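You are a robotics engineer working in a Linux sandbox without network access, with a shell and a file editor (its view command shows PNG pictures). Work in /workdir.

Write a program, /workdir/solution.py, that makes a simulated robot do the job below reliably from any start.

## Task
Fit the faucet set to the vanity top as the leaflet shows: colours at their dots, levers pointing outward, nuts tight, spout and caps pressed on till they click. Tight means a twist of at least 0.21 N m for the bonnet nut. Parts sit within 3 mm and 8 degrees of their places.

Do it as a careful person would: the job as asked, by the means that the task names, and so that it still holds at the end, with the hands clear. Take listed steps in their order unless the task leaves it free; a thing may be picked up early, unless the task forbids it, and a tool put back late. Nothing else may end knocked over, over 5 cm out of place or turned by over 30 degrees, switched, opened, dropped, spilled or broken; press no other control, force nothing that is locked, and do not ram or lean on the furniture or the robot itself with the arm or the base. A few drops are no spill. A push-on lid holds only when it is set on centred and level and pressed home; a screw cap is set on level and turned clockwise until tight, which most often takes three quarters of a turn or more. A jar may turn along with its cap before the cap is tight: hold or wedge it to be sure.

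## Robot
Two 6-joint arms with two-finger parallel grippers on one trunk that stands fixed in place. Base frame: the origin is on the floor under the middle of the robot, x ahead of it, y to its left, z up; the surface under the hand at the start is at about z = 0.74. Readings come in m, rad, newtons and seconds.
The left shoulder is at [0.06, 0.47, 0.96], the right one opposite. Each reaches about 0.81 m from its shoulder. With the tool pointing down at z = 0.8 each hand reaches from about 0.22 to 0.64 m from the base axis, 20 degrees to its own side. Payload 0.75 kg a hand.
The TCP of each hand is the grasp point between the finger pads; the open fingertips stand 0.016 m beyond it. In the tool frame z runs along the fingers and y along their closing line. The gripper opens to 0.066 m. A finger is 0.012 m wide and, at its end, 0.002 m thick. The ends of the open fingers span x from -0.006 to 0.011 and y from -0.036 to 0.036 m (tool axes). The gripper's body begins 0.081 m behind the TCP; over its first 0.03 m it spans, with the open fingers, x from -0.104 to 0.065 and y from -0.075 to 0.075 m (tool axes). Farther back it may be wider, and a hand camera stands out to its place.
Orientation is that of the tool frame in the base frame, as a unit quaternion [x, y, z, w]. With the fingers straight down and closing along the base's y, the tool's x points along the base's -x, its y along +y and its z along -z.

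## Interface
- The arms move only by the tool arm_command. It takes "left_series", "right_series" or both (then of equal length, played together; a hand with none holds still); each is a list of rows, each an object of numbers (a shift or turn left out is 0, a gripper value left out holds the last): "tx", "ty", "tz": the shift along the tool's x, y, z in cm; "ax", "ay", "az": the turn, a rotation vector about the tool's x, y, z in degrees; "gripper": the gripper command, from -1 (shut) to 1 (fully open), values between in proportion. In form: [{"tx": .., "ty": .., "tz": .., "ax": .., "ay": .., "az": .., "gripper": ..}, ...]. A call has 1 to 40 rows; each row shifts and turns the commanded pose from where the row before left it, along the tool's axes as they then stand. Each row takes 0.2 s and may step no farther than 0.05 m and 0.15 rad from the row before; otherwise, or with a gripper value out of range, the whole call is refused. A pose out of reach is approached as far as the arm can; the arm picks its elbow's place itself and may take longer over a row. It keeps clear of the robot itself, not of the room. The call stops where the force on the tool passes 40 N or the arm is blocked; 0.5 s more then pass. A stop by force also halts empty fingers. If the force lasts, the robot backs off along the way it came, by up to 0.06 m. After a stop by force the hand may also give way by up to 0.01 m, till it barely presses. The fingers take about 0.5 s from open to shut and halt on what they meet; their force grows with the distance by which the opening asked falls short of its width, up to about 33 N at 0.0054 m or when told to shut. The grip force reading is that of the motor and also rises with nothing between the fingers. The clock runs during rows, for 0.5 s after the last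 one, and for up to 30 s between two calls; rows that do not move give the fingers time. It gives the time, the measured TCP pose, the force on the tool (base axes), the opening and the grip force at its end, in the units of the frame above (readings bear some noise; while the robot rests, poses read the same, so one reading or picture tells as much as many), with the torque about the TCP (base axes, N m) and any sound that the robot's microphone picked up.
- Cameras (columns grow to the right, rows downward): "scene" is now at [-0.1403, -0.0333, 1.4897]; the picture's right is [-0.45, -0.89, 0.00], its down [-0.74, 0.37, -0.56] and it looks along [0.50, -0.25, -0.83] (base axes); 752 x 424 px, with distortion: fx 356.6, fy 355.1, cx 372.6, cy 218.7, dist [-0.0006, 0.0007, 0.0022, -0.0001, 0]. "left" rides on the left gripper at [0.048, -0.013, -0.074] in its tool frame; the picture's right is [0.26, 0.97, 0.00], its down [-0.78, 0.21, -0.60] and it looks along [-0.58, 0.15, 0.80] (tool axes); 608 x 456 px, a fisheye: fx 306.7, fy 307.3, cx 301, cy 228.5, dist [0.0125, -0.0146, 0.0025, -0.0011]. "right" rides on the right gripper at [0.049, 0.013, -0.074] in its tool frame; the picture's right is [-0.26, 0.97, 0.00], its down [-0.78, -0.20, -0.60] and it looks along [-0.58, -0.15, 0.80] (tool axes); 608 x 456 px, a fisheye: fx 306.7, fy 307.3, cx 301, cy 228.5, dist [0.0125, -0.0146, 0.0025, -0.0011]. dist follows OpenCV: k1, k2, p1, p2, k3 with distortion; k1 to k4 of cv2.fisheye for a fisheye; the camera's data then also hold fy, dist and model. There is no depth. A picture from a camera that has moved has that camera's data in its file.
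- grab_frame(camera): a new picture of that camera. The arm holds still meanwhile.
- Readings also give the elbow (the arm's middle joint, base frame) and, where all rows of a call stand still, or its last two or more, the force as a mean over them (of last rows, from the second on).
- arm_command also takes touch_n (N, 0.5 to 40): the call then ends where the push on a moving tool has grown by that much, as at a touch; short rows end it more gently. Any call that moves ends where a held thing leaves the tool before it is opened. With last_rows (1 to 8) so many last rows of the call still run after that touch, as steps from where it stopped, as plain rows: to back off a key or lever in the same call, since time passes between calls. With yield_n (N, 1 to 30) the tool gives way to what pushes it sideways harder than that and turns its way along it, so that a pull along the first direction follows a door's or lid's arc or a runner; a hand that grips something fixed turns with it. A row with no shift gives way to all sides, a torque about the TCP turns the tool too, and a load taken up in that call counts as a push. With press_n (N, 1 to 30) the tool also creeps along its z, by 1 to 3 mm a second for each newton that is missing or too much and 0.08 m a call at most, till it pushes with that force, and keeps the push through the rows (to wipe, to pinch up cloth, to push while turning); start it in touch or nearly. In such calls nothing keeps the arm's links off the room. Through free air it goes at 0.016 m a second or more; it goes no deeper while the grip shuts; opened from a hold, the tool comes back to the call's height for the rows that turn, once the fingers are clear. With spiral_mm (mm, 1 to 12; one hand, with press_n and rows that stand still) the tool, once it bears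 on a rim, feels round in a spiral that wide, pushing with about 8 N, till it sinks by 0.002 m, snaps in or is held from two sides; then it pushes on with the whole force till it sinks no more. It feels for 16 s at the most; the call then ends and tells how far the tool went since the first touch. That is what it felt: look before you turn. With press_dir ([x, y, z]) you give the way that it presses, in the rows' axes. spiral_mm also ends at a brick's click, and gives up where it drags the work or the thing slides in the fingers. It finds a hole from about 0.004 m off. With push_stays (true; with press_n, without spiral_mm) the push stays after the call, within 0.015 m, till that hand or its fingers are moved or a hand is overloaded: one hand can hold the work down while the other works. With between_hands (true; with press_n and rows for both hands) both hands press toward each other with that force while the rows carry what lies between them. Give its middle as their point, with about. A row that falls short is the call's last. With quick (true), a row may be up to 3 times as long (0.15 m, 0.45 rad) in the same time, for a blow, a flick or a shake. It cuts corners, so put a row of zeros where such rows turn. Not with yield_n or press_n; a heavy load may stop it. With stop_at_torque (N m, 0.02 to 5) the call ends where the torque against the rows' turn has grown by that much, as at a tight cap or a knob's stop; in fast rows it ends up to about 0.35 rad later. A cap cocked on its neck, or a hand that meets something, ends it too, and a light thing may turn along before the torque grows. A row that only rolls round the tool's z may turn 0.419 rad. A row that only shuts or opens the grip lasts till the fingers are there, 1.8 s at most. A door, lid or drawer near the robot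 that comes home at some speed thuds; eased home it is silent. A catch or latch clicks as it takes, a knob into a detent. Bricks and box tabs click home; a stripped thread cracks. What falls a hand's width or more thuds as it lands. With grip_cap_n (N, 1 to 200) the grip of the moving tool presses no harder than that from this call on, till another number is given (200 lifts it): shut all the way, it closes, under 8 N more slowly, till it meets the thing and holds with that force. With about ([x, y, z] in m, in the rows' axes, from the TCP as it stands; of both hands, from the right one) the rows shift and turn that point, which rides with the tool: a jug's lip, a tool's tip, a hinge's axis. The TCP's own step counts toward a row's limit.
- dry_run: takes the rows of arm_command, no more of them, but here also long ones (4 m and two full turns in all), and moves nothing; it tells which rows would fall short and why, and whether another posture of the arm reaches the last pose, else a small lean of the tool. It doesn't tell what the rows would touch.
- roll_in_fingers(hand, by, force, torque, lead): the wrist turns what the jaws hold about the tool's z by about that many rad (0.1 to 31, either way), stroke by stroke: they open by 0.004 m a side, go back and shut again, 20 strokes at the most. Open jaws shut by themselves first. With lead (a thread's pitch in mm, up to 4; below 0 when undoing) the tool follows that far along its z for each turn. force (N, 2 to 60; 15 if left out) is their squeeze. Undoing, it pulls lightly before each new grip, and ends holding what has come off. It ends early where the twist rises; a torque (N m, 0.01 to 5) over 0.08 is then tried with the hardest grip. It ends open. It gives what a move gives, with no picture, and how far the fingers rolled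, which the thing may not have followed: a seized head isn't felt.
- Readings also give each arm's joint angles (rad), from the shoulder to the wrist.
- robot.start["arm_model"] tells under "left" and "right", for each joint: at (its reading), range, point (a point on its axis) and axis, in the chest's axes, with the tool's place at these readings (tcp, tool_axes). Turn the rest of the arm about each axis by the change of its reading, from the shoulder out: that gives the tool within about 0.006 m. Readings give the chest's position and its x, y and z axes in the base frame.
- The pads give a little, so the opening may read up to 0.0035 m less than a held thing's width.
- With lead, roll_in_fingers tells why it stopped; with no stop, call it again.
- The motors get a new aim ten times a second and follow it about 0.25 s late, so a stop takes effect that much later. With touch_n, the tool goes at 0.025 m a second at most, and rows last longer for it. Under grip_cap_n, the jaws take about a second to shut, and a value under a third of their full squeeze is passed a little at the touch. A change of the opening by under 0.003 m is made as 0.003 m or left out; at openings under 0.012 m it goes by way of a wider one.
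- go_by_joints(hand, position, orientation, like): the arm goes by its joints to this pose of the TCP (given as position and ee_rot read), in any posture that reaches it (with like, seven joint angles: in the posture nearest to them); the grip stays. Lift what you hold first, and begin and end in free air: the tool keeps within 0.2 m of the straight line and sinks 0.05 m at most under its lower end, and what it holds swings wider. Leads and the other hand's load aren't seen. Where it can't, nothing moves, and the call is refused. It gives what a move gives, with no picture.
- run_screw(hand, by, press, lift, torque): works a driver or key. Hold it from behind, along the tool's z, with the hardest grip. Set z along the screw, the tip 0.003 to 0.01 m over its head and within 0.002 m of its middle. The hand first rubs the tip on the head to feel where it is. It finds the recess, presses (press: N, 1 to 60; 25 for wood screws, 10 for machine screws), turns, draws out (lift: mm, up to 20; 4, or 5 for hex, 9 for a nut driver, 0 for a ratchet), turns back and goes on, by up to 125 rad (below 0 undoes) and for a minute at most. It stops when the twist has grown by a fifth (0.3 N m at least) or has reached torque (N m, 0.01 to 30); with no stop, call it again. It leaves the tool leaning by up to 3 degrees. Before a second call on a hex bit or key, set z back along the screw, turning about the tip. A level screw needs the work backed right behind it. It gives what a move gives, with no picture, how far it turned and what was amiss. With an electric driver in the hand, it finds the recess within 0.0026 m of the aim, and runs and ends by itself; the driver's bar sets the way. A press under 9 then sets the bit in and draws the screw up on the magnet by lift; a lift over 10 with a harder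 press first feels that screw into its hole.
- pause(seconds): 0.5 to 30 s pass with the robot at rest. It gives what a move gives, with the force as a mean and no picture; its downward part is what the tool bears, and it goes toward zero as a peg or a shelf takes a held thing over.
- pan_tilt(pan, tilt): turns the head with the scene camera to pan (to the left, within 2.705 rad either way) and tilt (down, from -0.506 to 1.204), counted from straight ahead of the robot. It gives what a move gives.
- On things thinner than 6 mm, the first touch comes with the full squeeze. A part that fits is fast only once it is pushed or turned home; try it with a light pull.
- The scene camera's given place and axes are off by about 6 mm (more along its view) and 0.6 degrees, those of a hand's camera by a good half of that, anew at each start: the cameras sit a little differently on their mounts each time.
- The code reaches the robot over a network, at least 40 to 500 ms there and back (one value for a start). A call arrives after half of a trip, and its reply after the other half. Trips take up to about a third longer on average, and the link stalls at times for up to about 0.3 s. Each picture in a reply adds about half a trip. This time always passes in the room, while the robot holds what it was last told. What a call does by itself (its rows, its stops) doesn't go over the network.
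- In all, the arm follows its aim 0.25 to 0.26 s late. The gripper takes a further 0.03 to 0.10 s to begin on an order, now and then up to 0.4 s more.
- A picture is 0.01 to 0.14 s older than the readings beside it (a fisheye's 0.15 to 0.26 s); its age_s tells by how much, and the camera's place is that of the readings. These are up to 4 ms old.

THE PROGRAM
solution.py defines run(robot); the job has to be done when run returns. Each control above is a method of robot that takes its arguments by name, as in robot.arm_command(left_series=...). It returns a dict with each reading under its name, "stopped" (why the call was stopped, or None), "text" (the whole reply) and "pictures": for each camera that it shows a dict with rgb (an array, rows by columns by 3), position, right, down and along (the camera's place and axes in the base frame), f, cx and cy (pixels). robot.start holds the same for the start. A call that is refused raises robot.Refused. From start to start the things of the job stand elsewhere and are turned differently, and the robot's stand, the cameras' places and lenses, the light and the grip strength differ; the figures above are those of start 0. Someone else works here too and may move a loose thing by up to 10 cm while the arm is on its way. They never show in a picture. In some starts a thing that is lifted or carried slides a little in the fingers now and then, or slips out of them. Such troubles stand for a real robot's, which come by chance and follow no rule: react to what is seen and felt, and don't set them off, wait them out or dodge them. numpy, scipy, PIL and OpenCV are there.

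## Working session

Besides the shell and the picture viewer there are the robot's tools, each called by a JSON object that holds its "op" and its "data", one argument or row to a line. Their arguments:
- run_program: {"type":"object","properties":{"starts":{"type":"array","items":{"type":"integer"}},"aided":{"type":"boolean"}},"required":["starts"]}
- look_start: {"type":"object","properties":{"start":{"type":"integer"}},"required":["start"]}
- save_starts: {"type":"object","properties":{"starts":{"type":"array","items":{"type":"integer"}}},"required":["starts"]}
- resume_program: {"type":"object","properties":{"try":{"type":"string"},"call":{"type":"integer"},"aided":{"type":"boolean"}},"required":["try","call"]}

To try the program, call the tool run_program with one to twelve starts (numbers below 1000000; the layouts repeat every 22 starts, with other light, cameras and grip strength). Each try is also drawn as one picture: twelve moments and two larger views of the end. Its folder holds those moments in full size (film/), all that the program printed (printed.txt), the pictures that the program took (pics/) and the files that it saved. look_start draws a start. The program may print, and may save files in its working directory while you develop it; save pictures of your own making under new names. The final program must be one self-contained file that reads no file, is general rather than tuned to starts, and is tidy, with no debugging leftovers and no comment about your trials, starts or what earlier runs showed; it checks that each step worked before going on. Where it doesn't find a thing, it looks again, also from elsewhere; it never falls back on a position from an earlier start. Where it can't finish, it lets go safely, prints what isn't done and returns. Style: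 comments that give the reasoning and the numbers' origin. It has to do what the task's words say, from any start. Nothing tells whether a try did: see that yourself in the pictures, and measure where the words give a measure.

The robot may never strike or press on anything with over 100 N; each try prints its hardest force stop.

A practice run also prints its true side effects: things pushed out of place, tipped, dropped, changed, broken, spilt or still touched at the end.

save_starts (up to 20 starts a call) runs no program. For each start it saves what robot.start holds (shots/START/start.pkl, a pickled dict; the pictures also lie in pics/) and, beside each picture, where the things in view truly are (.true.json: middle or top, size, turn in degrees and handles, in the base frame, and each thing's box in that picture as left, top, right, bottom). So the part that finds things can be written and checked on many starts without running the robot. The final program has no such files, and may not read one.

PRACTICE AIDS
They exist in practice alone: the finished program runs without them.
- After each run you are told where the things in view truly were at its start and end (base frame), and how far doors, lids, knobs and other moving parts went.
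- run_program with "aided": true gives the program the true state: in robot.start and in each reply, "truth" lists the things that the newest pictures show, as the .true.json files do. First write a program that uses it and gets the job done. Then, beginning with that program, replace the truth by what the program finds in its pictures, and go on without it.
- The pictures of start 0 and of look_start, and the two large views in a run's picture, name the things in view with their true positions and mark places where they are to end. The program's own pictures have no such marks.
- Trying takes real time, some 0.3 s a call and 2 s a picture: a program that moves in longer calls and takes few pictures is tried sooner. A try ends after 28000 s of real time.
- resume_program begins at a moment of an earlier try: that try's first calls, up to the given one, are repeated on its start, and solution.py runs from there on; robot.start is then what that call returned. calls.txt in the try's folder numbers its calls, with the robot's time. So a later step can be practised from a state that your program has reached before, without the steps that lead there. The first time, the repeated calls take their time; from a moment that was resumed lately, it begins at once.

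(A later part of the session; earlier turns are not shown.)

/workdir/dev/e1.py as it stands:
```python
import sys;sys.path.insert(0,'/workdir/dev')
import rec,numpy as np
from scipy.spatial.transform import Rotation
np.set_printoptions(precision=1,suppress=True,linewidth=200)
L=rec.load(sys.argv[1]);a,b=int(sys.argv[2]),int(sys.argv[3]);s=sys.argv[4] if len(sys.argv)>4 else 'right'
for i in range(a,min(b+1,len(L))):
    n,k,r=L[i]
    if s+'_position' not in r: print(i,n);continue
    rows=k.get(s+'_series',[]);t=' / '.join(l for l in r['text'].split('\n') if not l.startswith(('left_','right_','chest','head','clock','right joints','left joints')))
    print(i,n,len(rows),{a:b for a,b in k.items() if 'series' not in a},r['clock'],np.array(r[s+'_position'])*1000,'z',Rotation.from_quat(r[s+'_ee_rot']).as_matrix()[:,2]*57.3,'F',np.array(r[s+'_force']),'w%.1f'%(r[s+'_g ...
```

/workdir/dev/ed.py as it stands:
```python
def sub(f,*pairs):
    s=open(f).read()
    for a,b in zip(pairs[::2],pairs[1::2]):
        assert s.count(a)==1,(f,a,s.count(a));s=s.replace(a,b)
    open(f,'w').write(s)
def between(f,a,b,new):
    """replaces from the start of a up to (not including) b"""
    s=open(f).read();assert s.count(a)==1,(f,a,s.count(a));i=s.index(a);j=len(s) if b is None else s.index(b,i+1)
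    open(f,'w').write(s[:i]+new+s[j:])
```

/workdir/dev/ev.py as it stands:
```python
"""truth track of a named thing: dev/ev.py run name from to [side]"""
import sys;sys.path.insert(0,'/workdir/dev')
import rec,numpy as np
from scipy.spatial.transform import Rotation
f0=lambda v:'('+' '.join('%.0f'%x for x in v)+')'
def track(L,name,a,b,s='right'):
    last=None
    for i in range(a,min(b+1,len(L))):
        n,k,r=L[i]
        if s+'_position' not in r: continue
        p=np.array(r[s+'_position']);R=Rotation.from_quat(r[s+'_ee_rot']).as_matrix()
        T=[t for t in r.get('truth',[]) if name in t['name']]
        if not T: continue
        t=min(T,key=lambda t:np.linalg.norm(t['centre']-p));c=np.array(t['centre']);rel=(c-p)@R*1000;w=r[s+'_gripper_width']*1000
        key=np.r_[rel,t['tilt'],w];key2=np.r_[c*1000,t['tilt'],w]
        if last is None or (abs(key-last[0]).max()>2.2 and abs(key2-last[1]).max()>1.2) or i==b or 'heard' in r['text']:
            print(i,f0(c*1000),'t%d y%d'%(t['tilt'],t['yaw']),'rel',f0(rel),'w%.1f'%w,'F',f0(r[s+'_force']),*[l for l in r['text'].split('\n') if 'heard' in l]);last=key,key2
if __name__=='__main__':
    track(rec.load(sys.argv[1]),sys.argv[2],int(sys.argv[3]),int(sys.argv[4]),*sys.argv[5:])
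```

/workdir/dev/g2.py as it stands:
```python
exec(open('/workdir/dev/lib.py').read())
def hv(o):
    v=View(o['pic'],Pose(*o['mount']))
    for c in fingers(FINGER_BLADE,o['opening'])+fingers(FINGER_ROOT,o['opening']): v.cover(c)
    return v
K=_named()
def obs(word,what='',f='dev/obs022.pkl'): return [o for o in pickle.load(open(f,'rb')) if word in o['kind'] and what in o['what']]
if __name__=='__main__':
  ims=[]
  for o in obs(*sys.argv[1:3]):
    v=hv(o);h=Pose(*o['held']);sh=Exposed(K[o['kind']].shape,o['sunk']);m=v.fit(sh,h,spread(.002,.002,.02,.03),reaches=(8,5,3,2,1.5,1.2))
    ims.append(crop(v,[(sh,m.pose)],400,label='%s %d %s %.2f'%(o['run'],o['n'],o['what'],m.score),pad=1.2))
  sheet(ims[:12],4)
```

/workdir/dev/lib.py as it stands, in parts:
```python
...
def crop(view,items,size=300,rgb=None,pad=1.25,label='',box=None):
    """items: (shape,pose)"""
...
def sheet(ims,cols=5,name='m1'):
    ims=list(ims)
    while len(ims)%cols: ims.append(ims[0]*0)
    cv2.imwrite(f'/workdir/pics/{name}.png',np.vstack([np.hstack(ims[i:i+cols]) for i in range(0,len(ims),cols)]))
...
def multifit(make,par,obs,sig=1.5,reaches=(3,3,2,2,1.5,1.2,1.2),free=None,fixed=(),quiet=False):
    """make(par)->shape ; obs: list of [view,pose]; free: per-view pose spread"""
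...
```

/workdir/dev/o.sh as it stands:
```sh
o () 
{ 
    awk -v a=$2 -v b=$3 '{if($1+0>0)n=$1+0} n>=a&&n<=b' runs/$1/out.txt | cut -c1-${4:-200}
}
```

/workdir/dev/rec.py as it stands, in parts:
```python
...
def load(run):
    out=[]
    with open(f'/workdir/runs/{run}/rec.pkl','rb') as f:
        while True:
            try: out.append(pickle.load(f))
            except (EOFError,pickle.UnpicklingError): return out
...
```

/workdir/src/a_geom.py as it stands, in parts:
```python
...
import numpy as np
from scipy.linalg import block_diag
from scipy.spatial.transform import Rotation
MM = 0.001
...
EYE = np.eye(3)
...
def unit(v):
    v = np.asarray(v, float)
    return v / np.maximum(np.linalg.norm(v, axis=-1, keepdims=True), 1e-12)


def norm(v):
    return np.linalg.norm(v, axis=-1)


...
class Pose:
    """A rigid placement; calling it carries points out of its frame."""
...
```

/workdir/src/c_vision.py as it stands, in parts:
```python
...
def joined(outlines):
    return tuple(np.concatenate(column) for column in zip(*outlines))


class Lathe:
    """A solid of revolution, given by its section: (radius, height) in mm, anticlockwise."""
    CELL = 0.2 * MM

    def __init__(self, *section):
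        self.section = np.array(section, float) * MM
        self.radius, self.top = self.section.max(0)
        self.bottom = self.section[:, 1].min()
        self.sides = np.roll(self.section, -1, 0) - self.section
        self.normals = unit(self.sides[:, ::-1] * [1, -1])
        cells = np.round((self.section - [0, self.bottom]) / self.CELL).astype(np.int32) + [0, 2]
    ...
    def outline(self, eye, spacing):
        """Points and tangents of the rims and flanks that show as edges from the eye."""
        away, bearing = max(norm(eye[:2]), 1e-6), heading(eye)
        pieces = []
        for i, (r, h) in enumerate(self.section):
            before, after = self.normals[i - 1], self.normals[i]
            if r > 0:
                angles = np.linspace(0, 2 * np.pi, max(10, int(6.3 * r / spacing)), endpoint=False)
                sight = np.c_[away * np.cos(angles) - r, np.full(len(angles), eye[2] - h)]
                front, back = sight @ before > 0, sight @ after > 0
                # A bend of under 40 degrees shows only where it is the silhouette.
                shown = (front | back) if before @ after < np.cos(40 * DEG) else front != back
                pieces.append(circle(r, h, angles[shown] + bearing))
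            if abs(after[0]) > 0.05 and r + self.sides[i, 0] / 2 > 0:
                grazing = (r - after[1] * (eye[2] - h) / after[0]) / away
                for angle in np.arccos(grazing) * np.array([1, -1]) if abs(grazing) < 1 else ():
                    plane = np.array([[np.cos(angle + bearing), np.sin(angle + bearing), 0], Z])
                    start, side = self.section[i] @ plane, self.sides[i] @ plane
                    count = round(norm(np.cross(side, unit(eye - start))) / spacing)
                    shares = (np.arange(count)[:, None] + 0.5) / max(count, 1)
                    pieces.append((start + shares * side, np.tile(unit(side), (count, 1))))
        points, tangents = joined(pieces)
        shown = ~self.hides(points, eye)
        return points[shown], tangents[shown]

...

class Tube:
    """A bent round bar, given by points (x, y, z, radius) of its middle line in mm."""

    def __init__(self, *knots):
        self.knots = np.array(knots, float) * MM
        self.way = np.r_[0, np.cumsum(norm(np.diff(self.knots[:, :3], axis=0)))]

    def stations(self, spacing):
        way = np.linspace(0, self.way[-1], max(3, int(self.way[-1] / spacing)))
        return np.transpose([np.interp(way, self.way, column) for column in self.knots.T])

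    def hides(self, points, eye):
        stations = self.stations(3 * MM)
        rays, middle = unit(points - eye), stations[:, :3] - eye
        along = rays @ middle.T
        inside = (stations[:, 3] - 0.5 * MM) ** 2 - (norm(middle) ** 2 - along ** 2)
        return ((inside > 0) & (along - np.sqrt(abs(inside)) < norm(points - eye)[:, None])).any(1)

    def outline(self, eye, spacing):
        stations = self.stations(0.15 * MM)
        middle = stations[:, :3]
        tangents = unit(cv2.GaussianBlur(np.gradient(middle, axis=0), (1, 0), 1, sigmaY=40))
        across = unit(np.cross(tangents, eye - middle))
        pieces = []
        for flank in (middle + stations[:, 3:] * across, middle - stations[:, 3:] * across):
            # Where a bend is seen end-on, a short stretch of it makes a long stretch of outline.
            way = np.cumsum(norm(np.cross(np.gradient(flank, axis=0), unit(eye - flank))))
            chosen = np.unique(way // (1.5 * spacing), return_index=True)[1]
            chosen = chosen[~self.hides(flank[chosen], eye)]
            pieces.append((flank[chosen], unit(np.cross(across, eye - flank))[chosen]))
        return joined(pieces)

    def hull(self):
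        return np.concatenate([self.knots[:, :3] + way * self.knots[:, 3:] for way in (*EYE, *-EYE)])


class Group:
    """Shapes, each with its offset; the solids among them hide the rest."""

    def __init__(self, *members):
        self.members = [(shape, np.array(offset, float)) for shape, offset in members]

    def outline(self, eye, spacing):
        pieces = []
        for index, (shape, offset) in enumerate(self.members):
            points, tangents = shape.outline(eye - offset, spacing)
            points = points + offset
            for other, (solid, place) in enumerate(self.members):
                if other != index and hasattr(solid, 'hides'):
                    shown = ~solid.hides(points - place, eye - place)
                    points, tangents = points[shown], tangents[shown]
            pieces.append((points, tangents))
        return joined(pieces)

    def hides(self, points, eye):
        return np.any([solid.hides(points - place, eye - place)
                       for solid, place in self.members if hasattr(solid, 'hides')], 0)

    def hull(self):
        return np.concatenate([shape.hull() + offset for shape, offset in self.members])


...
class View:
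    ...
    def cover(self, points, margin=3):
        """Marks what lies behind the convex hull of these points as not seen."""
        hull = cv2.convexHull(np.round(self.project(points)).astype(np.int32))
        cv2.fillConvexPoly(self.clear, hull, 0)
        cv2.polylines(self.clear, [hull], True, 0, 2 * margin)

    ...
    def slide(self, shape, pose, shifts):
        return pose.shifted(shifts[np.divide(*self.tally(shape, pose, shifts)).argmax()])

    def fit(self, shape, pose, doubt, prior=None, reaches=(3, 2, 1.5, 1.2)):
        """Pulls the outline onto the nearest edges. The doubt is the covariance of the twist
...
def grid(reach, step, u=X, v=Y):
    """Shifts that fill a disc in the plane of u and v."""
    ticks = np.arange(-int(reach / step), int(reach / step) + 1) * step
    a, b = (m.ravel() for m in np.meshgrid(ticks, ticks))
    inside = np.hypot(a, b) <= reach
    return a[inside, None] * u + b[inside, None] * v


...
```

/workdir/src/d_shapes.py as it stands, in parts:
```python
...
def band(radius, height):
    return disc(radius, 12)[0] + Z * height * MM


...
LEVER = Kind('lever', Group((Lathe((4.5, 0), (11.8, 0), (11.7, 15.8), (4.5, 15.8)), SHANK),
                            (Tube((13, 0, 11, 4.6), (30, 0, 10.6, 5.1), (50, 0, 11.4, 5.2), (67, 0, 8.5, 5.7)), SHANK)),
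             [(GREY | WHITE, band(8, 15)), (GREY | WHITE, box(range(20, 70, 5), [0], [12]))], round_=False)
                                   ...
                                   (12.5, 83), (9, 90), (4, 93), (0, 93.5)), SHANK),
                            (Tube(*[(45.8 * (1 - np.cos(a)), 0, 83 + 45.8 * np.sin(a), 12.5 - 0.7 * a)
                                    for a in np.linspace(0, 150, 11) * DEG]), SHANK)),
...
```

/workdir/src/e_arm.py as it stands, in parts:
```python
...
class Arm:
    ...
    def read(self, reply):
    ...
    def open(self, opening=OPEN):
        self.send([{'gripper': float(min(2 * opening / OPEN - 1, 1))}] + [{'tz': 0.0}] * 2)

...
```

View /workdir/pics/m1.png

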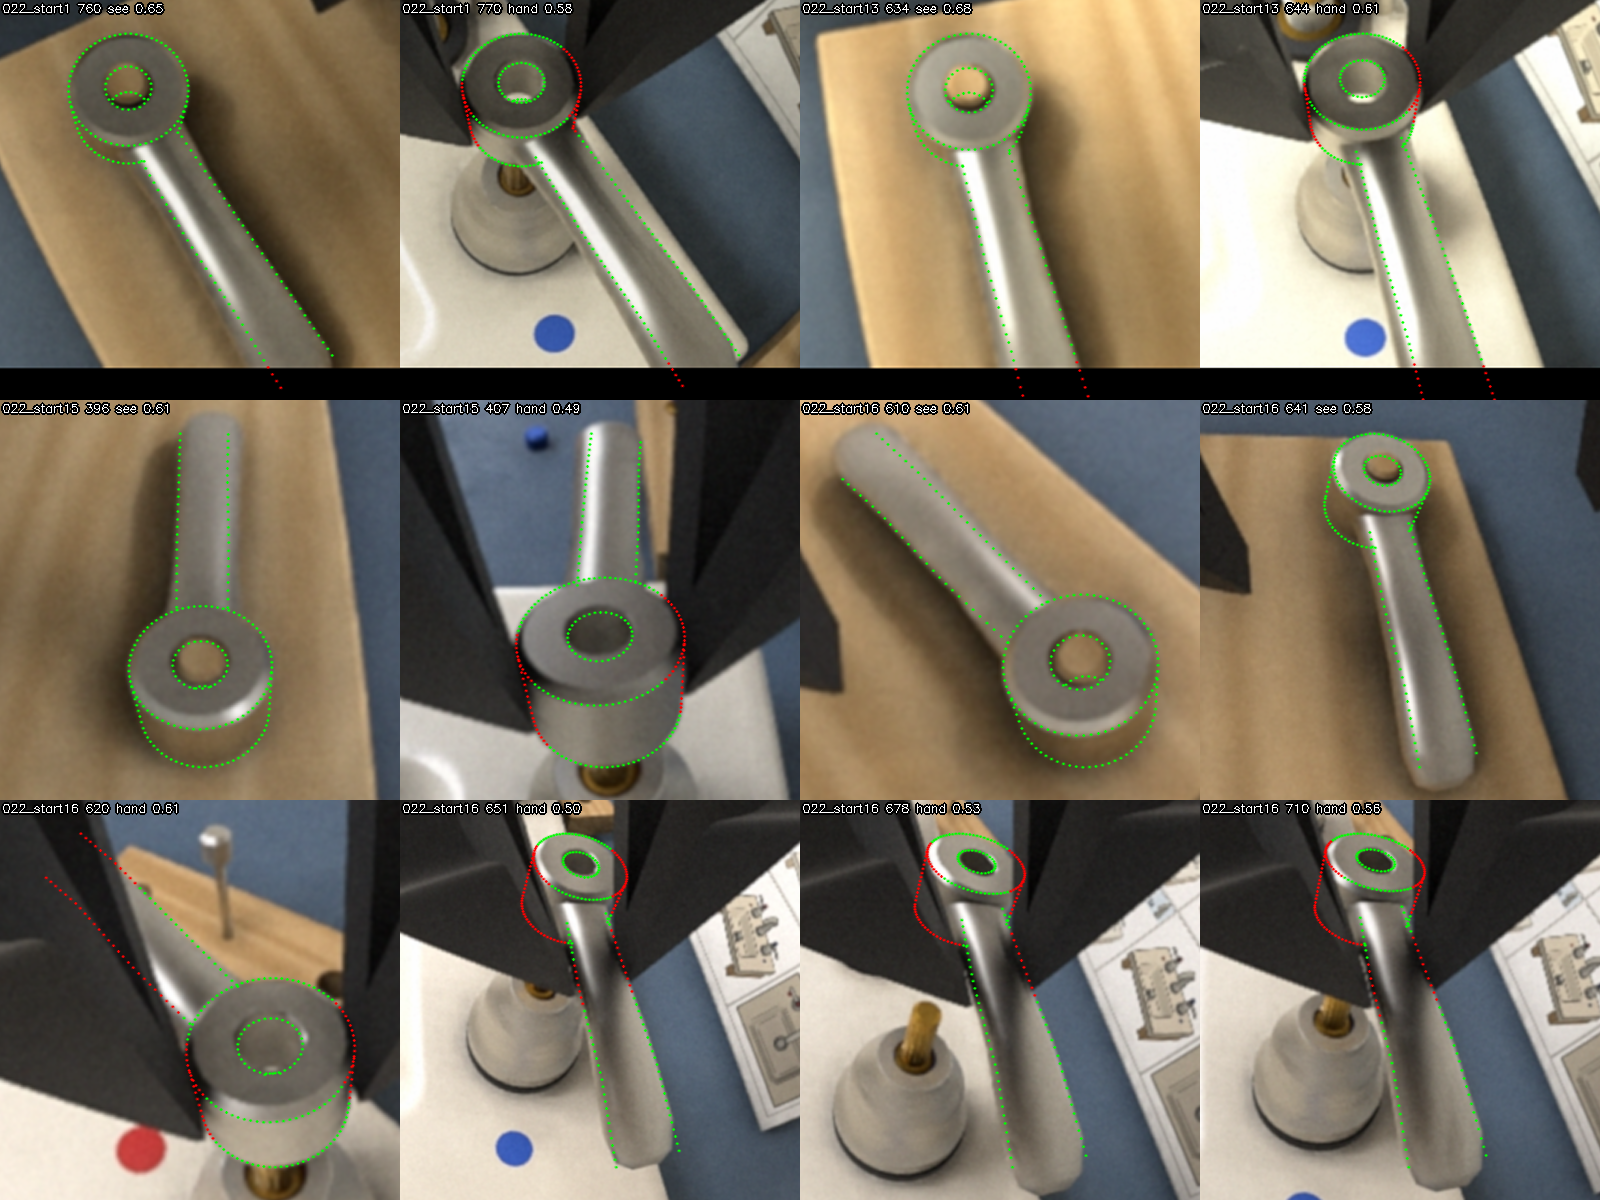

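```bash
cd /workdir && . dev/o.sh; o 022_start16 638 736 260; python3 dev/ev.py 022_start16 lever 640 740 | cut -c1-100 | head -30; cat > dev/g3.py <<'E'
"""things that moved while no hand was near"""
import sys;sys.path.insert(0,'/workdir/dev')
import rec,numpy as np,glob
f0=lambda v:'('+' '.join('%.0f'%x for x in v)+')'
for d in sorted(sum((glob.glob(f'/workdir/runs/{a}*') for a in sys.argv[1:]),[])):
    run=d.split('/')[-1];L=rec.load(run);seen={}
    for i,(n,k,r) in enumerate(L):
        if 'right_position' not in r: continue
        H=np.array([r['right_position'],r['left_position']])
        for t in r.get('truth',[]):
            if 'centre' not in t: continue
            c=np.array(t['centre']);S=seen.setdefault(t['name'],[])
            if all(np.linalg.norm(c-s)>.006 for s in S):
                if i>40 and np.linalg.norm(H-c,axis=1).min()>.05: print(run,i,t['name'],f0(c*1000),'hands',f0(H[0]*1000),f0(H[1]*1000))
                S.append(c)
E
python3 dev/g3.py 022_start13 022_start8 022_start10 | head -30
```

```text
638   vanity 0.63/0.45 (-0.1 0.1 0.0)
  done 0.60 (0.0 -0.0 -1.2) (-0.1 1.6 0.7) cartridge (477 -249 867) t0 y-76.0; bell (478 -248 856) t0 y-93.0; lever (476 -219 886) t3 y92.0; ring (478 -248 829) t0 y-178.0; nut (478 -248 853) t0 y-132.0
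638 PLAN lever (640 -648 758) cost (0.9) t38 right tilt 0 q (-0.3 0.9 1.2 -0.0 0.7 -1.6) (-0.0 0.1 2.0 -0.0 0.6 -1.6) to (477 -447 879)
641   sight lever 0.57/1.00 (-0.0 -0.8 0.9)
647   ease (0.1 0.3 0.7)1 648   shut 11.4 of 10.0 21.4
651   hand 0.63/0.58 (4.5 -0.2 7.3) d (0.2 -0.2 -5.4) rot (0.1 5.9 0.9) w11.4
651   vanity 0.84/0.19 (-0.3 -0.2 -0.1)
655   ease (0.1 0.2 -0.5)-0  659   lower 4 free -0.1 max 1.5 (0.1 0.1 25.9)-0 (0.3 -0.1 24.6)1 (0.8 -1.2 23.6)3
659   wiggle (-1.3 -1.2 21.8)-1 (-1.5 -1.2 19.7)1 
 663   lower 3 free 0.6 max 1.9 (-1.5 -1.2 19.7)1 (-1.2 -1.3 17.3)0 (-0.6 -1.1 14.0)5
663   wiggle (-0.7 -1.1 14.0)1 (-0.9 -1.0 13.8)2 (-0.8 -1.1 13.8)2 (-0.2 -1.2 13.4)6 (0.1 -1.1 13.5)5 (-0.0 -1.0 13.6)2 
 670   lower 2 free 1.9 max 1.2 (-0.0 -1.0 13.6)2 (0.9 -0.8 12.4)10
670   wiggle (0.5 -0.8 12.5)4 (-0.2 -0.9 12.8)3 (0.1 -0.9 12.7)6 (0.6 -0.7 12.3)7 (0.6 -0.5 12.6)5 (0.7 -0.4 13.3)2 
 678   lower 2 free 1.6 max 1.9 (0.7 -0.4 13.3)2 (1.9 -0.4 12.5)11
678   hand 0.51/0.58 (4.1 -0.9 8.7) d (-0.4 -0.7 1.5) rot (-0.0 0.5 -0.5) w11.2
678   vanity 0.54/0.28 (-0.1 -0.3 -0.2)
682   ease (-0.4 0.2 0.1)-0  689   lower 7 free -0.3 max 0.6 (0.2 -0.1 20.9)0 (0.1 -0.3 17.4)-0 (0.4 -0.3 14.2)3
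689   wiggle (0.3 -0.3 13.9)1 (-0.0 -0.4 13.7)-2 (-0.3 -0.4 13.2)1 (-0.1 -0.4 12.3)4 (-0.1 -0.3 12.1)1 
 695   lower 2 free 0.6 max 1.1 (-0.1 -0.3 12.1)1 (1.0 -0.5 9.7)7
695   wiggle (1.0 -0.4 9.5)6 (0.3 -0.4 9.3)0 (0.2 -0.5 9.1)4 (0.3 -0.4 9.2)2 (0.4 -0.3 9.2)3 (0.2 -0.1 9.6)1 
 702   lower 2 free 0.5 max 1.2 (0.2 -0.1 9.6)1 (1.1 -0.1 8.6)9
702   wiggle (0.9 -0.1 8.4)5 (-0.0 -0.4 8.6)1 (-0.0 -0.4 8.2)6 (0.7 -0.5 8.1)4 (1.0 -0.3 8.1)3 (0.5 -0.0 8.6)0 
 710   lower 2 free 0.5 max 0.8 (0.5 -0.0 8.6)0 (0.8 -0.1 7.8)8
710   hand 0.53/0.58 (3.6 -0.3 5.4) d (-0.5 0.6 -3.4) rot (0.2 4.0 0.4) w11.4
710   vanity 0.61/0.28 (-0.2 -0.3 -0.1)
714   ease (0.4 -0.7 0.5)-0  719   lower 5 free -0.0 max 1.4 (-0.8 -0.9 25.0)-0 (-0.8 -1.2 22.2)0 (0.5 -0.8 21.4)3
719   wiggle (-0.9 -0.6 19.0)-2 
 722   lower 3 free -1.7 max 1.1 (-0.9 -0.6 19.0)-2 (-0.3 -0.5 16.1)1 (0.4 -0.5 13.1)5
722   wiggle (0.3 -0.5 12.8)1 (0.1 -0.6 12.6)1 (0.2 -0.7 12.4)4 (0.2 -0.6 12.4)4 (0.2 -0.6 12.4)3 (0.2 -0.5 12.5)0 
 729   lower 2 free 0.1 max 1.0 (0.2 -0.5 12.5)0 (1.0 -0.4 11.4)8
729   wiggle (0.5 -0.4 11.2)2 (0.4 -0.4 11.3)2 (0.3 -0.5 11.2)5 (0.4 -0.6 11.3)5 (0.5 -0.4 11.4)4 (0.6 -0.2 12.1)0 
 735   lower 2 free 0.5 max 1.1 (0.6 -0.2 12.1)0 (1.1 -0.2 11.2)9
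735   FAIL the lever does not go on
640 (630 -681 765) t3 y-110 rel (4 8 41) w65.8 F (4 -1 4)
642 (630 -681 765) t3 y-110 rel (5 6 39) w20.5 F (-7 2 2)
648 (630 -681 765) t3 y-109 rel (5 2 16) w11.4 F (-8 3 4)
650 (474 -482 932) t2 y-90 rel (7 2 16) w11.4 F (12 1 0)
652 (480 -481 924) t8 y-87 rel (6 1 16) w11.4 F (-9 -0 -1)
666 (479 -482 896) t11 y-87 rel (6 2 16) w11.4 F (-2 -3 10)
677 (483 -468 935) t7 y-90 rel (7 1 15) w11.2 F (1 -0 -7)
694 (479 -482 895) t11 y-88 rel (6 2 14) w11.2 F (-0 0 12)
704 (478 -482 895) t8 y-89 rel (6 1 13) w11.4 F (1 -0 11)
709 (478 -478 930) t4 y-89 rel (7 1 13) w11.4 F (-0 1 -7)
712 (479 -481 919) t7 y-88 rel (6 1 12) w11.4 F (-9 1 -0)
719 (478 -482 902) t10 y-88 rel (6 1 13) w11.4 F (2 -1 2)
722 (480 -482 896) t13 y-86 rel (6 1 13) w11.4 F (6 -2 7)
737 (479 -481 886) t4 y-86 rel (6 5 20) w31.5 F (-3 0 -1)
739 (479 -481 886) t4 y-86 rel (37 49 132) w66.0 F (-1 0 -6)
022_start10 65 red-banded cartridge (254 122 749) hands (278 69 1029) (288 92 892)
022_start10 65 seal sleeve (271 91 752) hands (278 69 1029) (288 92 892)
022_start13 41 drilled block (568 87 754) hands (539 24 831) (295 470 1079)
022_start13 50 leaflet (713 -242 873) hands (480 -160 918) (295 470 1079)
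022_start13 588 handle bell (350 95 764) hands (439 117 822) (291 468 1075)
022_start13 676 handle bell (351 71 763) hands (288 -471 1086) (278 28 777)
022_start13 721 peg board (614 -578 766) hands (263 -668 825) (290 468 1077)
022_start13 787 lift pin (278 89 745) hands (305 9 1004) (276 18 1006)
022_start13 788 lift pin (385 156 745) hands (302 3 1023) (276 18 1006)
022_start13 789 lift pin (415 143 745) hands (306 1 1022) (276 20 1006)
022_start8 90 blue-banded cartridge (235 -57 750) hands (298 -466 1084) (292 -25 897)
022_start8 90 base ring (329 -72 744) hands (298 -466 1084) (292 -25 897)
022_start8 91 blue-banded cartridge (183 -74 749) hands (298 -466 1084) (295 -26 1024)
```

```bash
cd /workdir && . dev/o.sh; o 022_start3 37 160 200; python3 dev/e1.py 022_start3 125 135 | cut -c1-170; python3 dev/ev.py 022_start3 nut 120 136; python3 - <<'E'
import sys;sys.path.insert(0,'/workdir/dev')
import rec
L=rec.load('022_start3')
for t in L[133][2]['truth']: print(t)
E
```

```text
37   leaflet (55.5) (215.2 -40.0 -85.0) (14.7)
37 PLAN red cartridge (569 39 746) cost (2.0) t19 right tilt 40 q (0.8 1.1 0.7 -0.0 0.5 -0.0) (0.4 0.4 1.7 0.8 0.5 -1.3) to (527 -198 831)
40   sight red cartridge 0.67/1.00 (2.4 2.7 0.5)
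46   ease (0.1 -0.3 -0.6)1 47   shut 11.6 of 13.0 12.8
50   hand 0.71/0.77 (4.5 -0.4 6.1) d (1.0 -0.4 -3.6) rot (-0.3 4.4 0.8) w11.6
50   vanity 0.67/0.22 (-0.2 0.1 1.0)
54   ease (0.3 -0.6 0.0)1  64   lower 11 free 0.9 max 2.5 (0.9 1.3 1.3)1 (1.1 1.7 0.6)3 (1.5 2.0 0.6)5
69   vanity 0.75/0.06 (-0.3 -0.2 0.2)
  done 0.69 (1.4 0.9 0.1) (0.8 -0.8 0.0) cartridge (529 -198 867) t0 y-108.0
69 PLAN blue cartridge (623 147 746) cost (5.9) t23 left tilt -56 q (-0.3 1.0 1.1 -1.3 0.8 -1.3) (-0.7 0.8 1.1 -1.0 1.6 -1.1) to (298 2 850)
73   sight blue cartridge 0.71/1.00 (-2.6 -3.1 -1.9)
79   ease (0.0 -0.0 0.2)1 80   shut 11.6 of 13.0 12.3
83   hand 0.62/0.55 (3.3 0.6 9.2) d (-0.5 0.6 0.1) rot (-0.1 -0.0 -0.6) w11.6
83   vanity 0.91/0.07 (0.1 -0.1 0.4)
88   ease (-0.7 0.1 0.3)1 88 PLAN blue cartridge (297 2 854) cost (1.0) t24 right tilt 8 q (1.2 0.6 1.2 -0.1 1.2 0.6) (0.2 0.4 1.6 -0.0 1.0 -0.0) to (526 -401 831)
91   sight blue cartridge 0.65/0.52 (5.0 1.3 -2.4)
97   ease (0.5 0.1 -0.5)2 98   shut 7.2 of 8.8 20.8
105   hand 0.69/0.74 (4.1 -0.5 8.1) d (-0.4 -0.5 -0.4) rot (-0.2 -0.2 0.1) w7.2
105   vanity 0.69/0.79 (-0.4 -0.1 0.1)
109   ease (0.2 -0.7 1.0)1  119   lower 11 free 1.0 max 1.4 (0.6 0.2 1.8)1 (0.4 0.1 -0.7)2 (1.4 0.2 -0.8)4
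124   vanity 0.73/0.74 (0.1 -0.2 0.3)
  done 0.70 (2.2 -0.4 -1.1) (-0.6 -1.0 0.0) cartridge (528 -402 867) t0 y150.0
124 PLAN bonnet nut (464 -30 740) cost (0.6) t25 right tilt 8 q (0.8 1.1 0.8 0.0 1.1 -0.7) (0.5 0.6 1.3 -0.1 1.1 0.1) to (527 -198 849)
127   sight bonnet nut 0.73/1.00 (0.1 0.3 0.3)
133   FAIL the fingers did not get down beside the bonnet nut
138 PLAN bonnet nut (472 -554 740) cost (0.4) t25 right tilt -8 q (-0.3 0.6 1.8 0.1 0.8 1.2) (0.2 0.6 1.3 -0.1 1.3 -0.0) to (526 -401 849)
142   sight bonnet nut 0.71/1.00 (0.0 -0.8 -0.7)
148   ease (0.2 -0.1 -1.1)2 149   shut 30.8 of 32.2 7.7
152   hand 0.58/0.81 (2.7 -0.4 7.6) d (-1.5 -0.4 -0.3) rot (0.0 -0.7 0.0) w30.8
152   vanity 0.71/0.70 (-0.1 -0.1 0.3)
156   ease (0.1 0.5 -0.4)1  170   lower 15 free 0.9 max 0.6 (-0.3 0.2 3.1)2 (0.1 0.3 1.8)1 (0.5 -0.2 0.0)6
125 arm_command 3 {} 217.4 [ 532.1 -399.5  939.4] z [ 10.5  -0.2 -56.3] F [ 5.   0.8 -4.6] w66.0 
126 arm_command 21 {} 222.3 [466.9 -25.3 787.1] z [  3.8   6.  -56.9] F [2.5 1.6 4.9] w66.0 
127 grab_frame
128 arm_command 3 {} 224.1 [465.7 -26.4 780.6] z [  3.4   5.8 -56.9] F [5.8 7.1 1.5] w48.4 
129 arm_command 3 {} 225.2 [465.5 -24.  772.7] z [  3.3   7.3 -56.7] F [1.7 1.8 3.9] w48.4 
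130 arm_command 3 {} 226.4 [465.5 -25.3 766.4] z [  3.1   7.  -56.8] F [-3.7 -2.8  4.2] w48.4 
131 arm_command 4 {} 227.8 [465.3 -25.2 760.1] z [  3.2   7.1 -56.8] F [5.8 7.1 4.8] w48.4 
132 arm_command 4 {} 229.2 [465.5 -25.2 760.1] z [  3.2   7.3 -56.7] F [-7.2 -8.3  7.8] w48.4 
133 arm_command 4 {} 230.6 [466.4 -24.6 760.3] z [  3.2   7.6 -56.7] F [-4.5 -3.5 11. ] w48.4 
134 arm_command 3 {} 231.7 [466.4 -23.3 761. ] z [  3.1   7.9 -56.7] F [-2.3 -3.2  1.5] w48.4 
135 arm_command 3 {} 232.9 [467.4 -22.8 762.2] z [  3.2   8.1 -56.6] F [-9.2 -9.   1.5] w66.0 
120 (476 -554 749) t0 y-106 rel (114 -134 141) w7.2 F (-0 0 2)
121 (476 -554 749) t0 y-106 rel (114 -134 140) w25.2 F (-0 0 -0)
123 (476 -554 749) t0 y-106 rel (120 -132 177) w66.0 F (5 1 -4)
126 (464 -31 749) t0 y-106 rel (10 5 37) w66.0 F (2 2 5)
128 (464 -31 749) t0 y-106 rel (8 3 31) w48.4 F (6 7 2)
135 (464 -31 749) t0 y-106 rel (10 4 12) w66.0 F (-9 -9 2)
136 (464 -31 749) t0 y-106 rel (21 -11 274) w66.0 F (-1 -1 -5)
{'name': 'red-banded cartridge', 'centre': [0.529, -0.198, 0.867], 'size': [0.021, 0.021, 0.073], 'yaw': -108.0, 'tilt': 0, 'foot_top_z': [0.83, 0.904]}
{'name': 'handle bell', 'centre': [0.484, 0.054, 0.763], 'size': [0.051, 0.051, 0.046], 'yaw': -87.0, 'tilt': 0, 'foot_top_z': [0.74, 0.786]}
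{'name': 'faucet lever', 'centre': [0.526, -0.668, 0.766], 'size': [0.084, 0.024, 0.016], 'yaw': -78.0, 'tilt': 2, 'foot_top_z': [0.756, 0.775]}
{'name': 'blue-banded cartridge', 'centre': [0.528, -0.402, 0.867], 'size': [0.021, 0.021, 0.073], 'yaw': 150.0, 'tilt': 0, 'foot_top_z': [0.83, 0.903]}
{'name': 'handle bell', 'centre': [0.393, -0.672, 0.763], 'size': [0.051, 0.051, 0.046], 'yaw': -64.0, 'tilt': 0, 'foot_top_z': [0.74, 0.786]}
{'name': 'faucet lever', 'centre': [0.604, -0.651, 0.766], 'size': [0.084, 0.024, 0.016], 'yaw': -78.0, 'tilt': 2, 'foot_top_z': [0.756, 0.775]}
{'name': 'base ring', 'centre': [0.39, -0.035, 0.744], 'size': [0.053, 0.053, 0.008], 'yaw': -92.0, 'tilt': 0, 'foot_top_z': [0.74, 0.748]}
{'name': 'base ring', 'centre': [0.371, -0.583, 0.744], 'size': [0.053, 0.053, 0.008], 'yaw': -76.0, 'tilt': 0, 'foot_top_z': [0.74, 0.748]}
{'name': 'base ring', 'centre': [0.394, 0.091, 0.744], 'size': [0.053, 0.053, 0.008], 'yaw': -92.0, 'tilt': 0, 'foot_top_z': [0.74, 0.748]}
{'name': 'seal sleeve', 'centre': [0.317, -0.078, 0.749], 'size': [0.024, 0.024, 0.018], 'yaw': -108.0, 'tilt': 0, 'foot_top_z': [0.74, 0.758]}
{'name': 'lift pin', 'centre': [0.592, 0.091, 0.79], 'size': [0.013, 0.013, 0.088], 'yaw': -116.0, 'tilt': 0, 'foot_top_z': [0.746, 0.834]}
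{'name': 'drain stopper', 'centre': [0.442, -0.755, 0.762], 'size': [0.038, 0.038, 0.045], 'yaw': -100.0, 'tilt': 0, 'foot_top_z': [0.74, 0.785]}
{'name': 'bonnet nut', 'centre': [0.464, -0.031, 0.749], 'size': [0.032, 0.032, 0.018], 'yaw': -106.0, 'tilt': 0, 'foot_top_z': [0.74, 0.758]}
{'name': 'red index cap', 'centre': [0.293, -0.67, 0.747], 'size': [0.018, 0.018, 0.014], 'yaw': -70.0, 'tilt': 0, 'foot_top_z': [0.74, 0.753]}
{'name': 'blue index cap', 'centre': [0.453, 0.158, 0.747], 'size': [0.018, 0.018, 0.014], 'yaw': -113.0, 'tilt': 0, 'foot_top_z': [0.74, 0.753]}
{'name': 'faucet spout', 'centre': [0.588, -0.757, 0.829], 'size': [0.05, 0.126, 0.142], 'yaw': -78.0, 'tilt': 0, 'foot_top_z': [0.758, 0.9]}
```

```bash
cd /workdir && . dev/o.sh; o 022_start13 752 790 220; python3 dev/e1.py 022_start13 779 786 | cut -c1-250;  python3 dev/e1.py 022_start13 779 786 left | cut -c1-150; python3 dev/e1.py 022_start3 591 600 | cut -c1-150; python3 dev/e1.py 022_start3 591 600 left| cut -c1-150
```

```text
754   sight lift pin 0.67/1.00 (-2.6 -1.0 0.6)
760   ease (-0.3 0.9 0.9)1 761   shut 3.7 of 4.9 14.3
764   hand 0.83/0.77 (6.8 0.1 6.6) d (3.6 0.1 -0.9) rot (-0.1 0.6 -0.2) w3.7
764   vanity 0.71/0.34 (-0.2 -0.1 -0.2)
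770   ease (-0.1 -0.1 -1.0)1 770 PLAN lift pin (282 20 853) cost (0.6) t46 right tilt 0 q (1.1 0.7 0.9 0.0 1.6 0.5) (0.4 0.6 1.2 0.0 1.4 -0.1) to (521 -249 825)
773   sight lift pin 0.76/0.71 (0.6 2.0 -1.4)
778   ease (0.5 0.5 0.9)-6 779   shut 12.1 of 13.0 10.8
785   FAIL the right hand was stopped: stopped in row 7 (right hand): the force on the tool passed its limit at 40 N (the readings are from after the stop) (hand on the other arm); the commanded pose is now the measured 
779 arm_command 4 {'grip_cap_n': 12.0} 1383.5 [284.2  17.8 937.1] z [ -0.6  -0.4 -57.3] F [ 6.3 12.4 -0.2] w12.1 
780 arm_command 0 {} 1384.7 [284.2  17.8 937.2] z [ -0.6  -0.3 -57.3] F [ 5.4 11.7 -0.2] w12.1 
781 arm_command 0 {} 1386.5 [284.2  17.8 937.6] z [ -0.5  -0.3 -57.3] F [ 5.  10.6 -0.4] w12.1 
782 arm_command 0 {} 1388.3 [284.3  17.8 937.8] z [ -0.5  -0.3 -57.3] F [ 4.3 11.8 -0.6] w12.1 
783 arm_command 7 {} 1390.3 [283.5  16.6 969.5] z [ -0.7  -0.6 -57.3] F [ -4.9 -11.1  -5.4] w12.1 
784 arm_command 0 {} 1391.8 [286.4  19.7 972.9] z [ -0.1   0.4 -57.3] F [ 1.8  1.9 -1. ] w11.9 left hand out of reach, approached as far as the arm can: row 4 (row 4: the arm would meet the other arm; short by 0.019 m and 0.052 rad)
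785 arm_command 19 {} 1393.7 [ 306.4    8.4 1007.2] z [ -2.4  -1.2 -57.2] F [-10.1 -17.9 -10.6] w12.1 stops so far: 1, the hardest at 40 N / stopped in row 7 (right hand): the force on the tool passed its limit at 40 N (the readings are from after th
786 arm_command 3 {} 1394.9 [ 305.1    9.1 1002.7] z [ -2.5  -1.4 -57.2] F [5.8 9.7 4.8] w12.1 stops so far: 1, the hardest at 40 N
779 arm_command 0 {'grip_cap_n': 12.0} 1383.5 [274.  23. 889.] z [ 36.6  29.4 -32.8] F [-1.3  4.2  2.6] w3.7 
780 arm_command 3 {} 1384.7 [274.   23.  889.1] z [ 36.6  29.4 -32.8] F [-0.8  8.7 -1.5] w3.7 
781 arm_command 3 {} 1386.5 [274.   22.9 889.2] z [ 36.6  29.4 -32.8] F [-0.4  0.1  0.3] w20.7 
782 arm_command 6 {} 1388.3 [243.3  -1.6 921.1] z [ 36.6  29.5 -32.8] F [-1.8 22.2 -0.6] w20.7 
783 arm_command 0 {} 1390.3 [243.3  -1.8 921.1] z [ 36.6  29.5 -32.8] F [-1.5 18.1  1. ] w20.7 
784 arm_command 31 {} 1391.8 [260.6  12.7 981. ] z [ 32.9  28.8 -37. ] F [ -2.  -34.1  -2.7] w21.4 left hand out of reach, approached as far as the ar
785 arm_command 0 {} 1393.7 [ 276.9   16.9 1005.9] z [ 34.1  27.4 -37. ] F [  3.5 -20.1   4.8] w20.9 stops so far: 1, the hardest at 40 N / stopped in
786 arm_command 0 {} 1394.9 [ 275.5   17.9 1005.8] z [ 33.8  27.8 -37. ] F [-0.8  5.7 -2.6] w20.7 stops so far: 1, the hardest at 40 N
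591 arm_command 4 {'grip_cap_n': 12.0} 1025.3 [301.4   9.3 938.3] z [  2.5  -0.5 -57.2] F [-0.3  1.   3.4] w12.0 
592 arm_command 0 {} 1026.5 [301.4   9.3 938.2] z [  2.5  -0.5 -57.2] F [0.7 0.  2.8] w12.0 
593 arm_command 0 {} 1027.8 [301.4   9.3 938. ] z [  2.5  -0.5 -57.2] F [-0.8  0.7  1.8] w12.0 
594 arm_command 0 {} 1029.6 [301.4   9.2 937.8] z [  2.5  -0.5 -57.2] F [-0.8 -1.4  1.4] w12.0 
595 arm_command 7 {} 1031.6 [301.9   9.4 973.2] z [  2.7  -0.5 -57.2] F [-3.5 -9.2 -2.8] w12.0 
596 arm_command 0 {} 1033.8 [299.3  18.7 978.2] z [  3.5   1.6 -57.2] F [ 3.3 11.2  0.2] w12.4 left hand out of reach, approached as far as the arm ca
597 arm_command 21 {} 1034.6 [299.6  19.4 984.9] z [  3.4   1.6 -57.2] F [-1.2 -1.3 -6.5] w12.4 right hand out of reach, approached as far as the arm 
598 grab_frame
599 arm_command 28 {} 1036.0 [296.9  17.7 983.3] z [  3.2   2.3 -57.2] F [ -8.3 -16.6  -8. ] w12.0 stops so far: 1, the hardest at 40 N / stopped in r
600 arm_command 3 {} 1037.2 [296.4  17.9 982.9] z [  3.    2.  -57.2] F [ -7.9 -14.9  -4.8] w12.0 stops so far: 1, the hardest at 40 N
591 arm_command 0 {'grip_cap_n': 12.0} 1025.3 [297.2  11.9 888.7] z [ 43.   17.2 -33.7] F [-0.4  3.6  1.5] w4.0 
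592 arm_command 3 {} 1026.5 [297.2  11.9 888.6] z [ 43.   17.2 -33.7] F [-0.8  2.9 -1.3] w4.0 
593 arm_command 3 {} 1027.8 [297.3  11.8 888.7] z [ 43.   17.2 -33.7] F [0.2 3.4 0.8] w21.2 
594 arm_command 6 {} 1029.6 [259.3  -2.  914.6] z [ 43.   17.4 -33.6] F [ 1.2 -3.6 -6.7] w21.2 
595 arm_command 0 {} 1031.6 [259.1  -2.1 915.4] z [ 43.1  17.4 -33.6] F [ 1.1 -4.7 -5.6] w21.2 
596 arm_command 39 {} 1033.8 [272.8  28.2 975.9] z [ 36.9  18.4 -39.8] F [ -5.7 -38.3  -6.4] w23.2 left hand out of reach, approached as far as the ar
597 arm_command 0 {} 1034.6 [273.3  29.  982.5] z [ 37.   17.8 -39.9] F [ -6.6 -29.3  -1.2] w23.6 right hand out of reach, approached as far as the ar
598 grab_frame
599 arm_command 0 {} 1036.0 [270.9  27.2 981.7] z [ 36.9  17.1 -40.3] F [-0.8  7.3 -1.4] w21.6 stops so far: 1, the hardest at 40 N / stopped in row 3
600 arm_command 0 {} 1037.2 [270.1  27.2 981.5] z [ 36.7  17.3 -40.5] F [-0.4  5.6 -1.6] w21.6 stops so far: 1, the hardest at 40 N
```

```bash
cd /workdir && python3 - <<'E'
import sys;sys.path.insert(0,'dev')
from ed import *
between('src/c_vision.py','class Tube:','class Group:','''class Tube:
    """An oval bar that is bent in the xz plane, given by points of its middle line:
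    (x, z, half its thickness, half its width) in mm."""

    def __init__(self, *knots):
        knots = np.array(knots, float) * MM
        way = np.r_[0, np.cumsum(norm(np.diff(knots[:, :2], axis=0)))]
        x, z, thick, wide = CubicSpline(way, knots)(np.arange(0, way[-1], 0.15 * MM)).T
        self.middle, self.radii = np.c_[x, 0 * x, z], np.c_[thick, wide, thick]

    def hides(self, points, eye):
        rays, middle = unit(points - eye), self.middle[::20] - eye
        along = rays @ middle.T
        inside = (self.radii[::20].min(1) - 0.5 * MM) ** 2 - (norm(middle) ** 2 - along ** 2)
        return ((inside > 0) & (along - np.sqrt(abs(inside)) < norm(points - eye)[:, None])).any(1)

    def outline(self, eye, spacing):
        across = unit(np.cross(np.gradient(self.middle, axis=0), eye - self.middle))
        pieces = []
        for side in (1, -1):
            flank = self.middle + side * self.radii * unit(self.radii * across)
            # Where a bend is seen end-on, a short stretch of it makes a long stretch of outline.
            way = np.cumsum(norm(np.cross(np.gradient(flank, axis=0), unit(eye - flank))))
            chosen = np.unique(way // (1.5 * spacing), return_index=True)[1]
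            chosen = chosen[~self.hides(flank[chosen], eye)]
            pieces.append((flank[chosen], unit(np.cross(across, eye - flank))[chosen]))
        return joined(pieces)

    def hull(self):
        stations = np.linspace(0, len(self.middle) - 1, 10).astype(int)
        return np.concatenate([self.middle[stations] + way * self.radii[stations] for way in (*EYE, *-EYE)])


''')
sub('src/a_geom.py','from scipy.linalg','from scipy.interpolate import CubicSpline\nfrom scipy.linalg')
sub('src/d_shapes.py','Tube((13, 0, 11, 4.6), (30, 0, 10.6, 5.1), (50, 0, 11.4, 5.2), (67, 0, 8.5, 5.7))','Tube((12, 11, 4.6, 4.6), (30, 10.6, 4.5, 5.1), (50, 11.4, 4, 6), (68, 8.5, 3.5, 6.5))',
 '(45.8 * (1 - np.cos(a)), 0, 83 + 45.8 * np.sin(a), 12.5 - 0.7 * a)','(45.8 * (1 - np.cos(a)), 83 + 45.8 * np.sin(a), 12.5 - 0.7 * a, 12.5 - 0.7 * a)')
E
cat > dev/g4.py <<'E'
exec(open('/workdir/dev/g2.py').read().split("if __name__")[0])
def refit(word,make,par,free=(.002,.002,.001,.015,.015,.05),show=8,size=380,what='',**kw):
    O=obs(word,what);base=make(par);V=[]
    for o in O:
        v=hv(o);h=Pose(*o['held'])
        if o['sunk']>0: 
            pts=base.hull();low=pts[pts[:,2]<=o['sunk']+.001]
            if 'pin' in word: low=np.r_[low,low+Z*o['sunk']]
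            v.cover(h(low),0)
        h=v.slide(base,h,grid(.004,.0005,X,Z));m=v.fit(base,h,np.diag(np.array(free)**2),reaches=(5,3,2,1.5));V.append([v,m.pose,m.score,o])
    V=[x for x in V if x[2]>.45];P=[x[:2] for x in V]
    par=multifit(make,par,P,free=np.array(free),**kw);sh=make(par);ims=[];S=[]
    for (v,p),x in zip(P,V):
        m=v.fit(sh,p,np.diag(np.array(free)**2),reaches=(1.5,1.2));S.append((x[2],m.score));ims.append(crop(v,[(sh,m.pose)],size,label='%s %d %.2f'%(x[3]['run'],x[3]['n'],m.score),pad=1.1))
    print(word,np.mean(S,0));sheet(ims[::max(1,len(ims)//show)][:show],4);return par
if __name__=='__main__':
  def mk(p): return Lathe((0,0),(p['r0'],0),(p['r0'],p['h1']),(p['r1'],p['h1']),(p['r1'],p['h2']),(p['r2'],p['h2']),(p['r2'],p['h3']),(p['r3'],p['h3']),(p['r3'],p['h4']),(p['r4'],73),(0,73))
  refit('cartridge',mk,dict(r0=8,h1=22.5,r1=10.5,h2=25.5,r2=6.5,h3=44.5,r3=4.4,h4=72,r4=3.6))
E
python3 dev/g4.py
```

```text
34 views, mad 0.27 r0=8.18(0.02) h1=22.85(0.06) r1=10.50(0.02) h2=26.05(0.06) r2=6.45(0.02) h3=45.22(0.06) r3=4.48(0.01) h4=70.89(0.10) r4=3.25(0.02)
cartridge [0.64 0.69]
```

View /workdir/pics/m1.png

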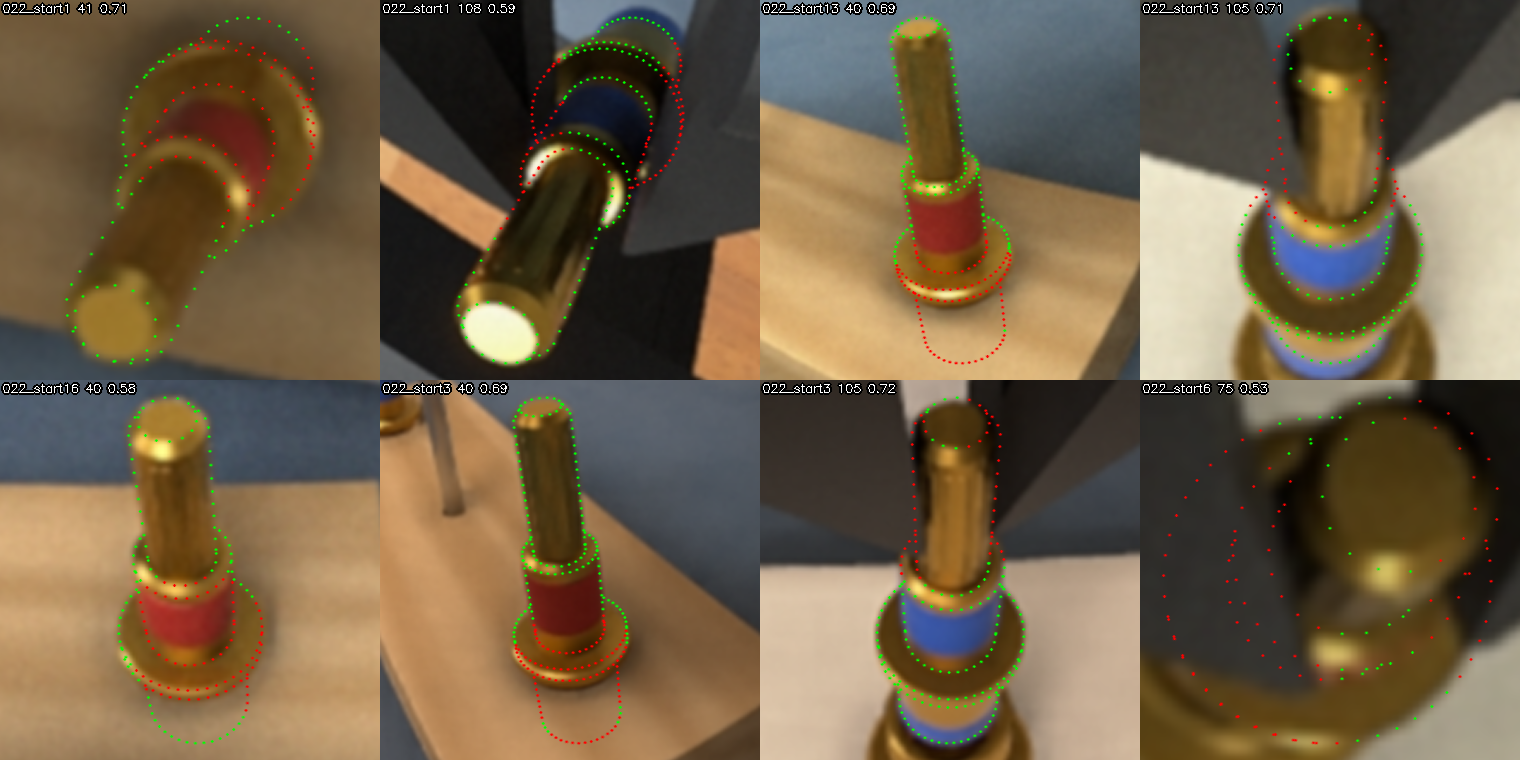

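```bash
cd /workdir && python3 - <<'E'
import sys;sys.path.insert(0,'dev')
from ed import *
sub('src/c_vision.py','''                shown = (front | back) if before @ after < np.cos(40 * DEG) else front != back''','''                shown = front != back if np.cos(40 * DEG) < before @ after < 1 - 1e-9 else front | back''',
'''"""A solid of revolution, given by its section: (radius, height) in mm, anticlockwise."""''','''"""A solid of revolution, given by its section: (radius, height) in mm, anticlockwise.
    A point within a straight side stands for the edge of a painted band."""''')
E
cat > dev/g5.py <<'E'
exec(open('/workdir/dev/g4.py').read().split("if __name__=='__main__':\n  def")[0])
def mk(p): return Lathe((0,0),(p['r0'],0),(p['r0'],p['b0']),(p['r0'],p['b1']),(p['r0'],p['h1']),(p['r1'],p['h1']),(p['r1'],p['h2']),(p['r2'],p['h2']),(p['r2'],p['b2']),(p['r2'],p['b3']),(p['r2'],p['h3']),(p['r3'],p['h3']+p['c']),(p['r3'],p['h4']),(p['r4'],73),(0,73))
refit('cartridge',mk,dict(r0=8,b0=4,b1=10,h1=22.8,r1=10.5,h2=26,r2=6.5,b2=31,b3=42,h3=44.5,c=1,r3=4.4,h4=71,r4=3.3),sig=2.5)
E
sed -i 's/v.cover(h(low),0)/pass/; s/h=v.slide(base,h/h=v.slide(Exposed(base,o["sunk"]),h/; s/m=v.fit(base,h,/v.outline=(lambda f,s:lambda sh,*a:f(Exposed(sh,s),*a))(v.outline,o["sunk"]);m=v.fit(base,h,/' dev/g4.py; python3 dev/g5.py
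```

```text
34 views, mad 0.28 r0=8.21(0.02) b0=6.60(0.13) b1=7.64(0.06) h1=23.39(0.06) r1=10.46(0.02) h2=26.49(0.05) r2=6.48(0.02) b2=31.90(0.06) b3=44.14(0.06) h3=44.22(0.06) c=1.26(0.07) r3=4.46(0.01) h4=71.11(0.08) r4=3.18(0.02)
cartridge [0.6  0.69]
```

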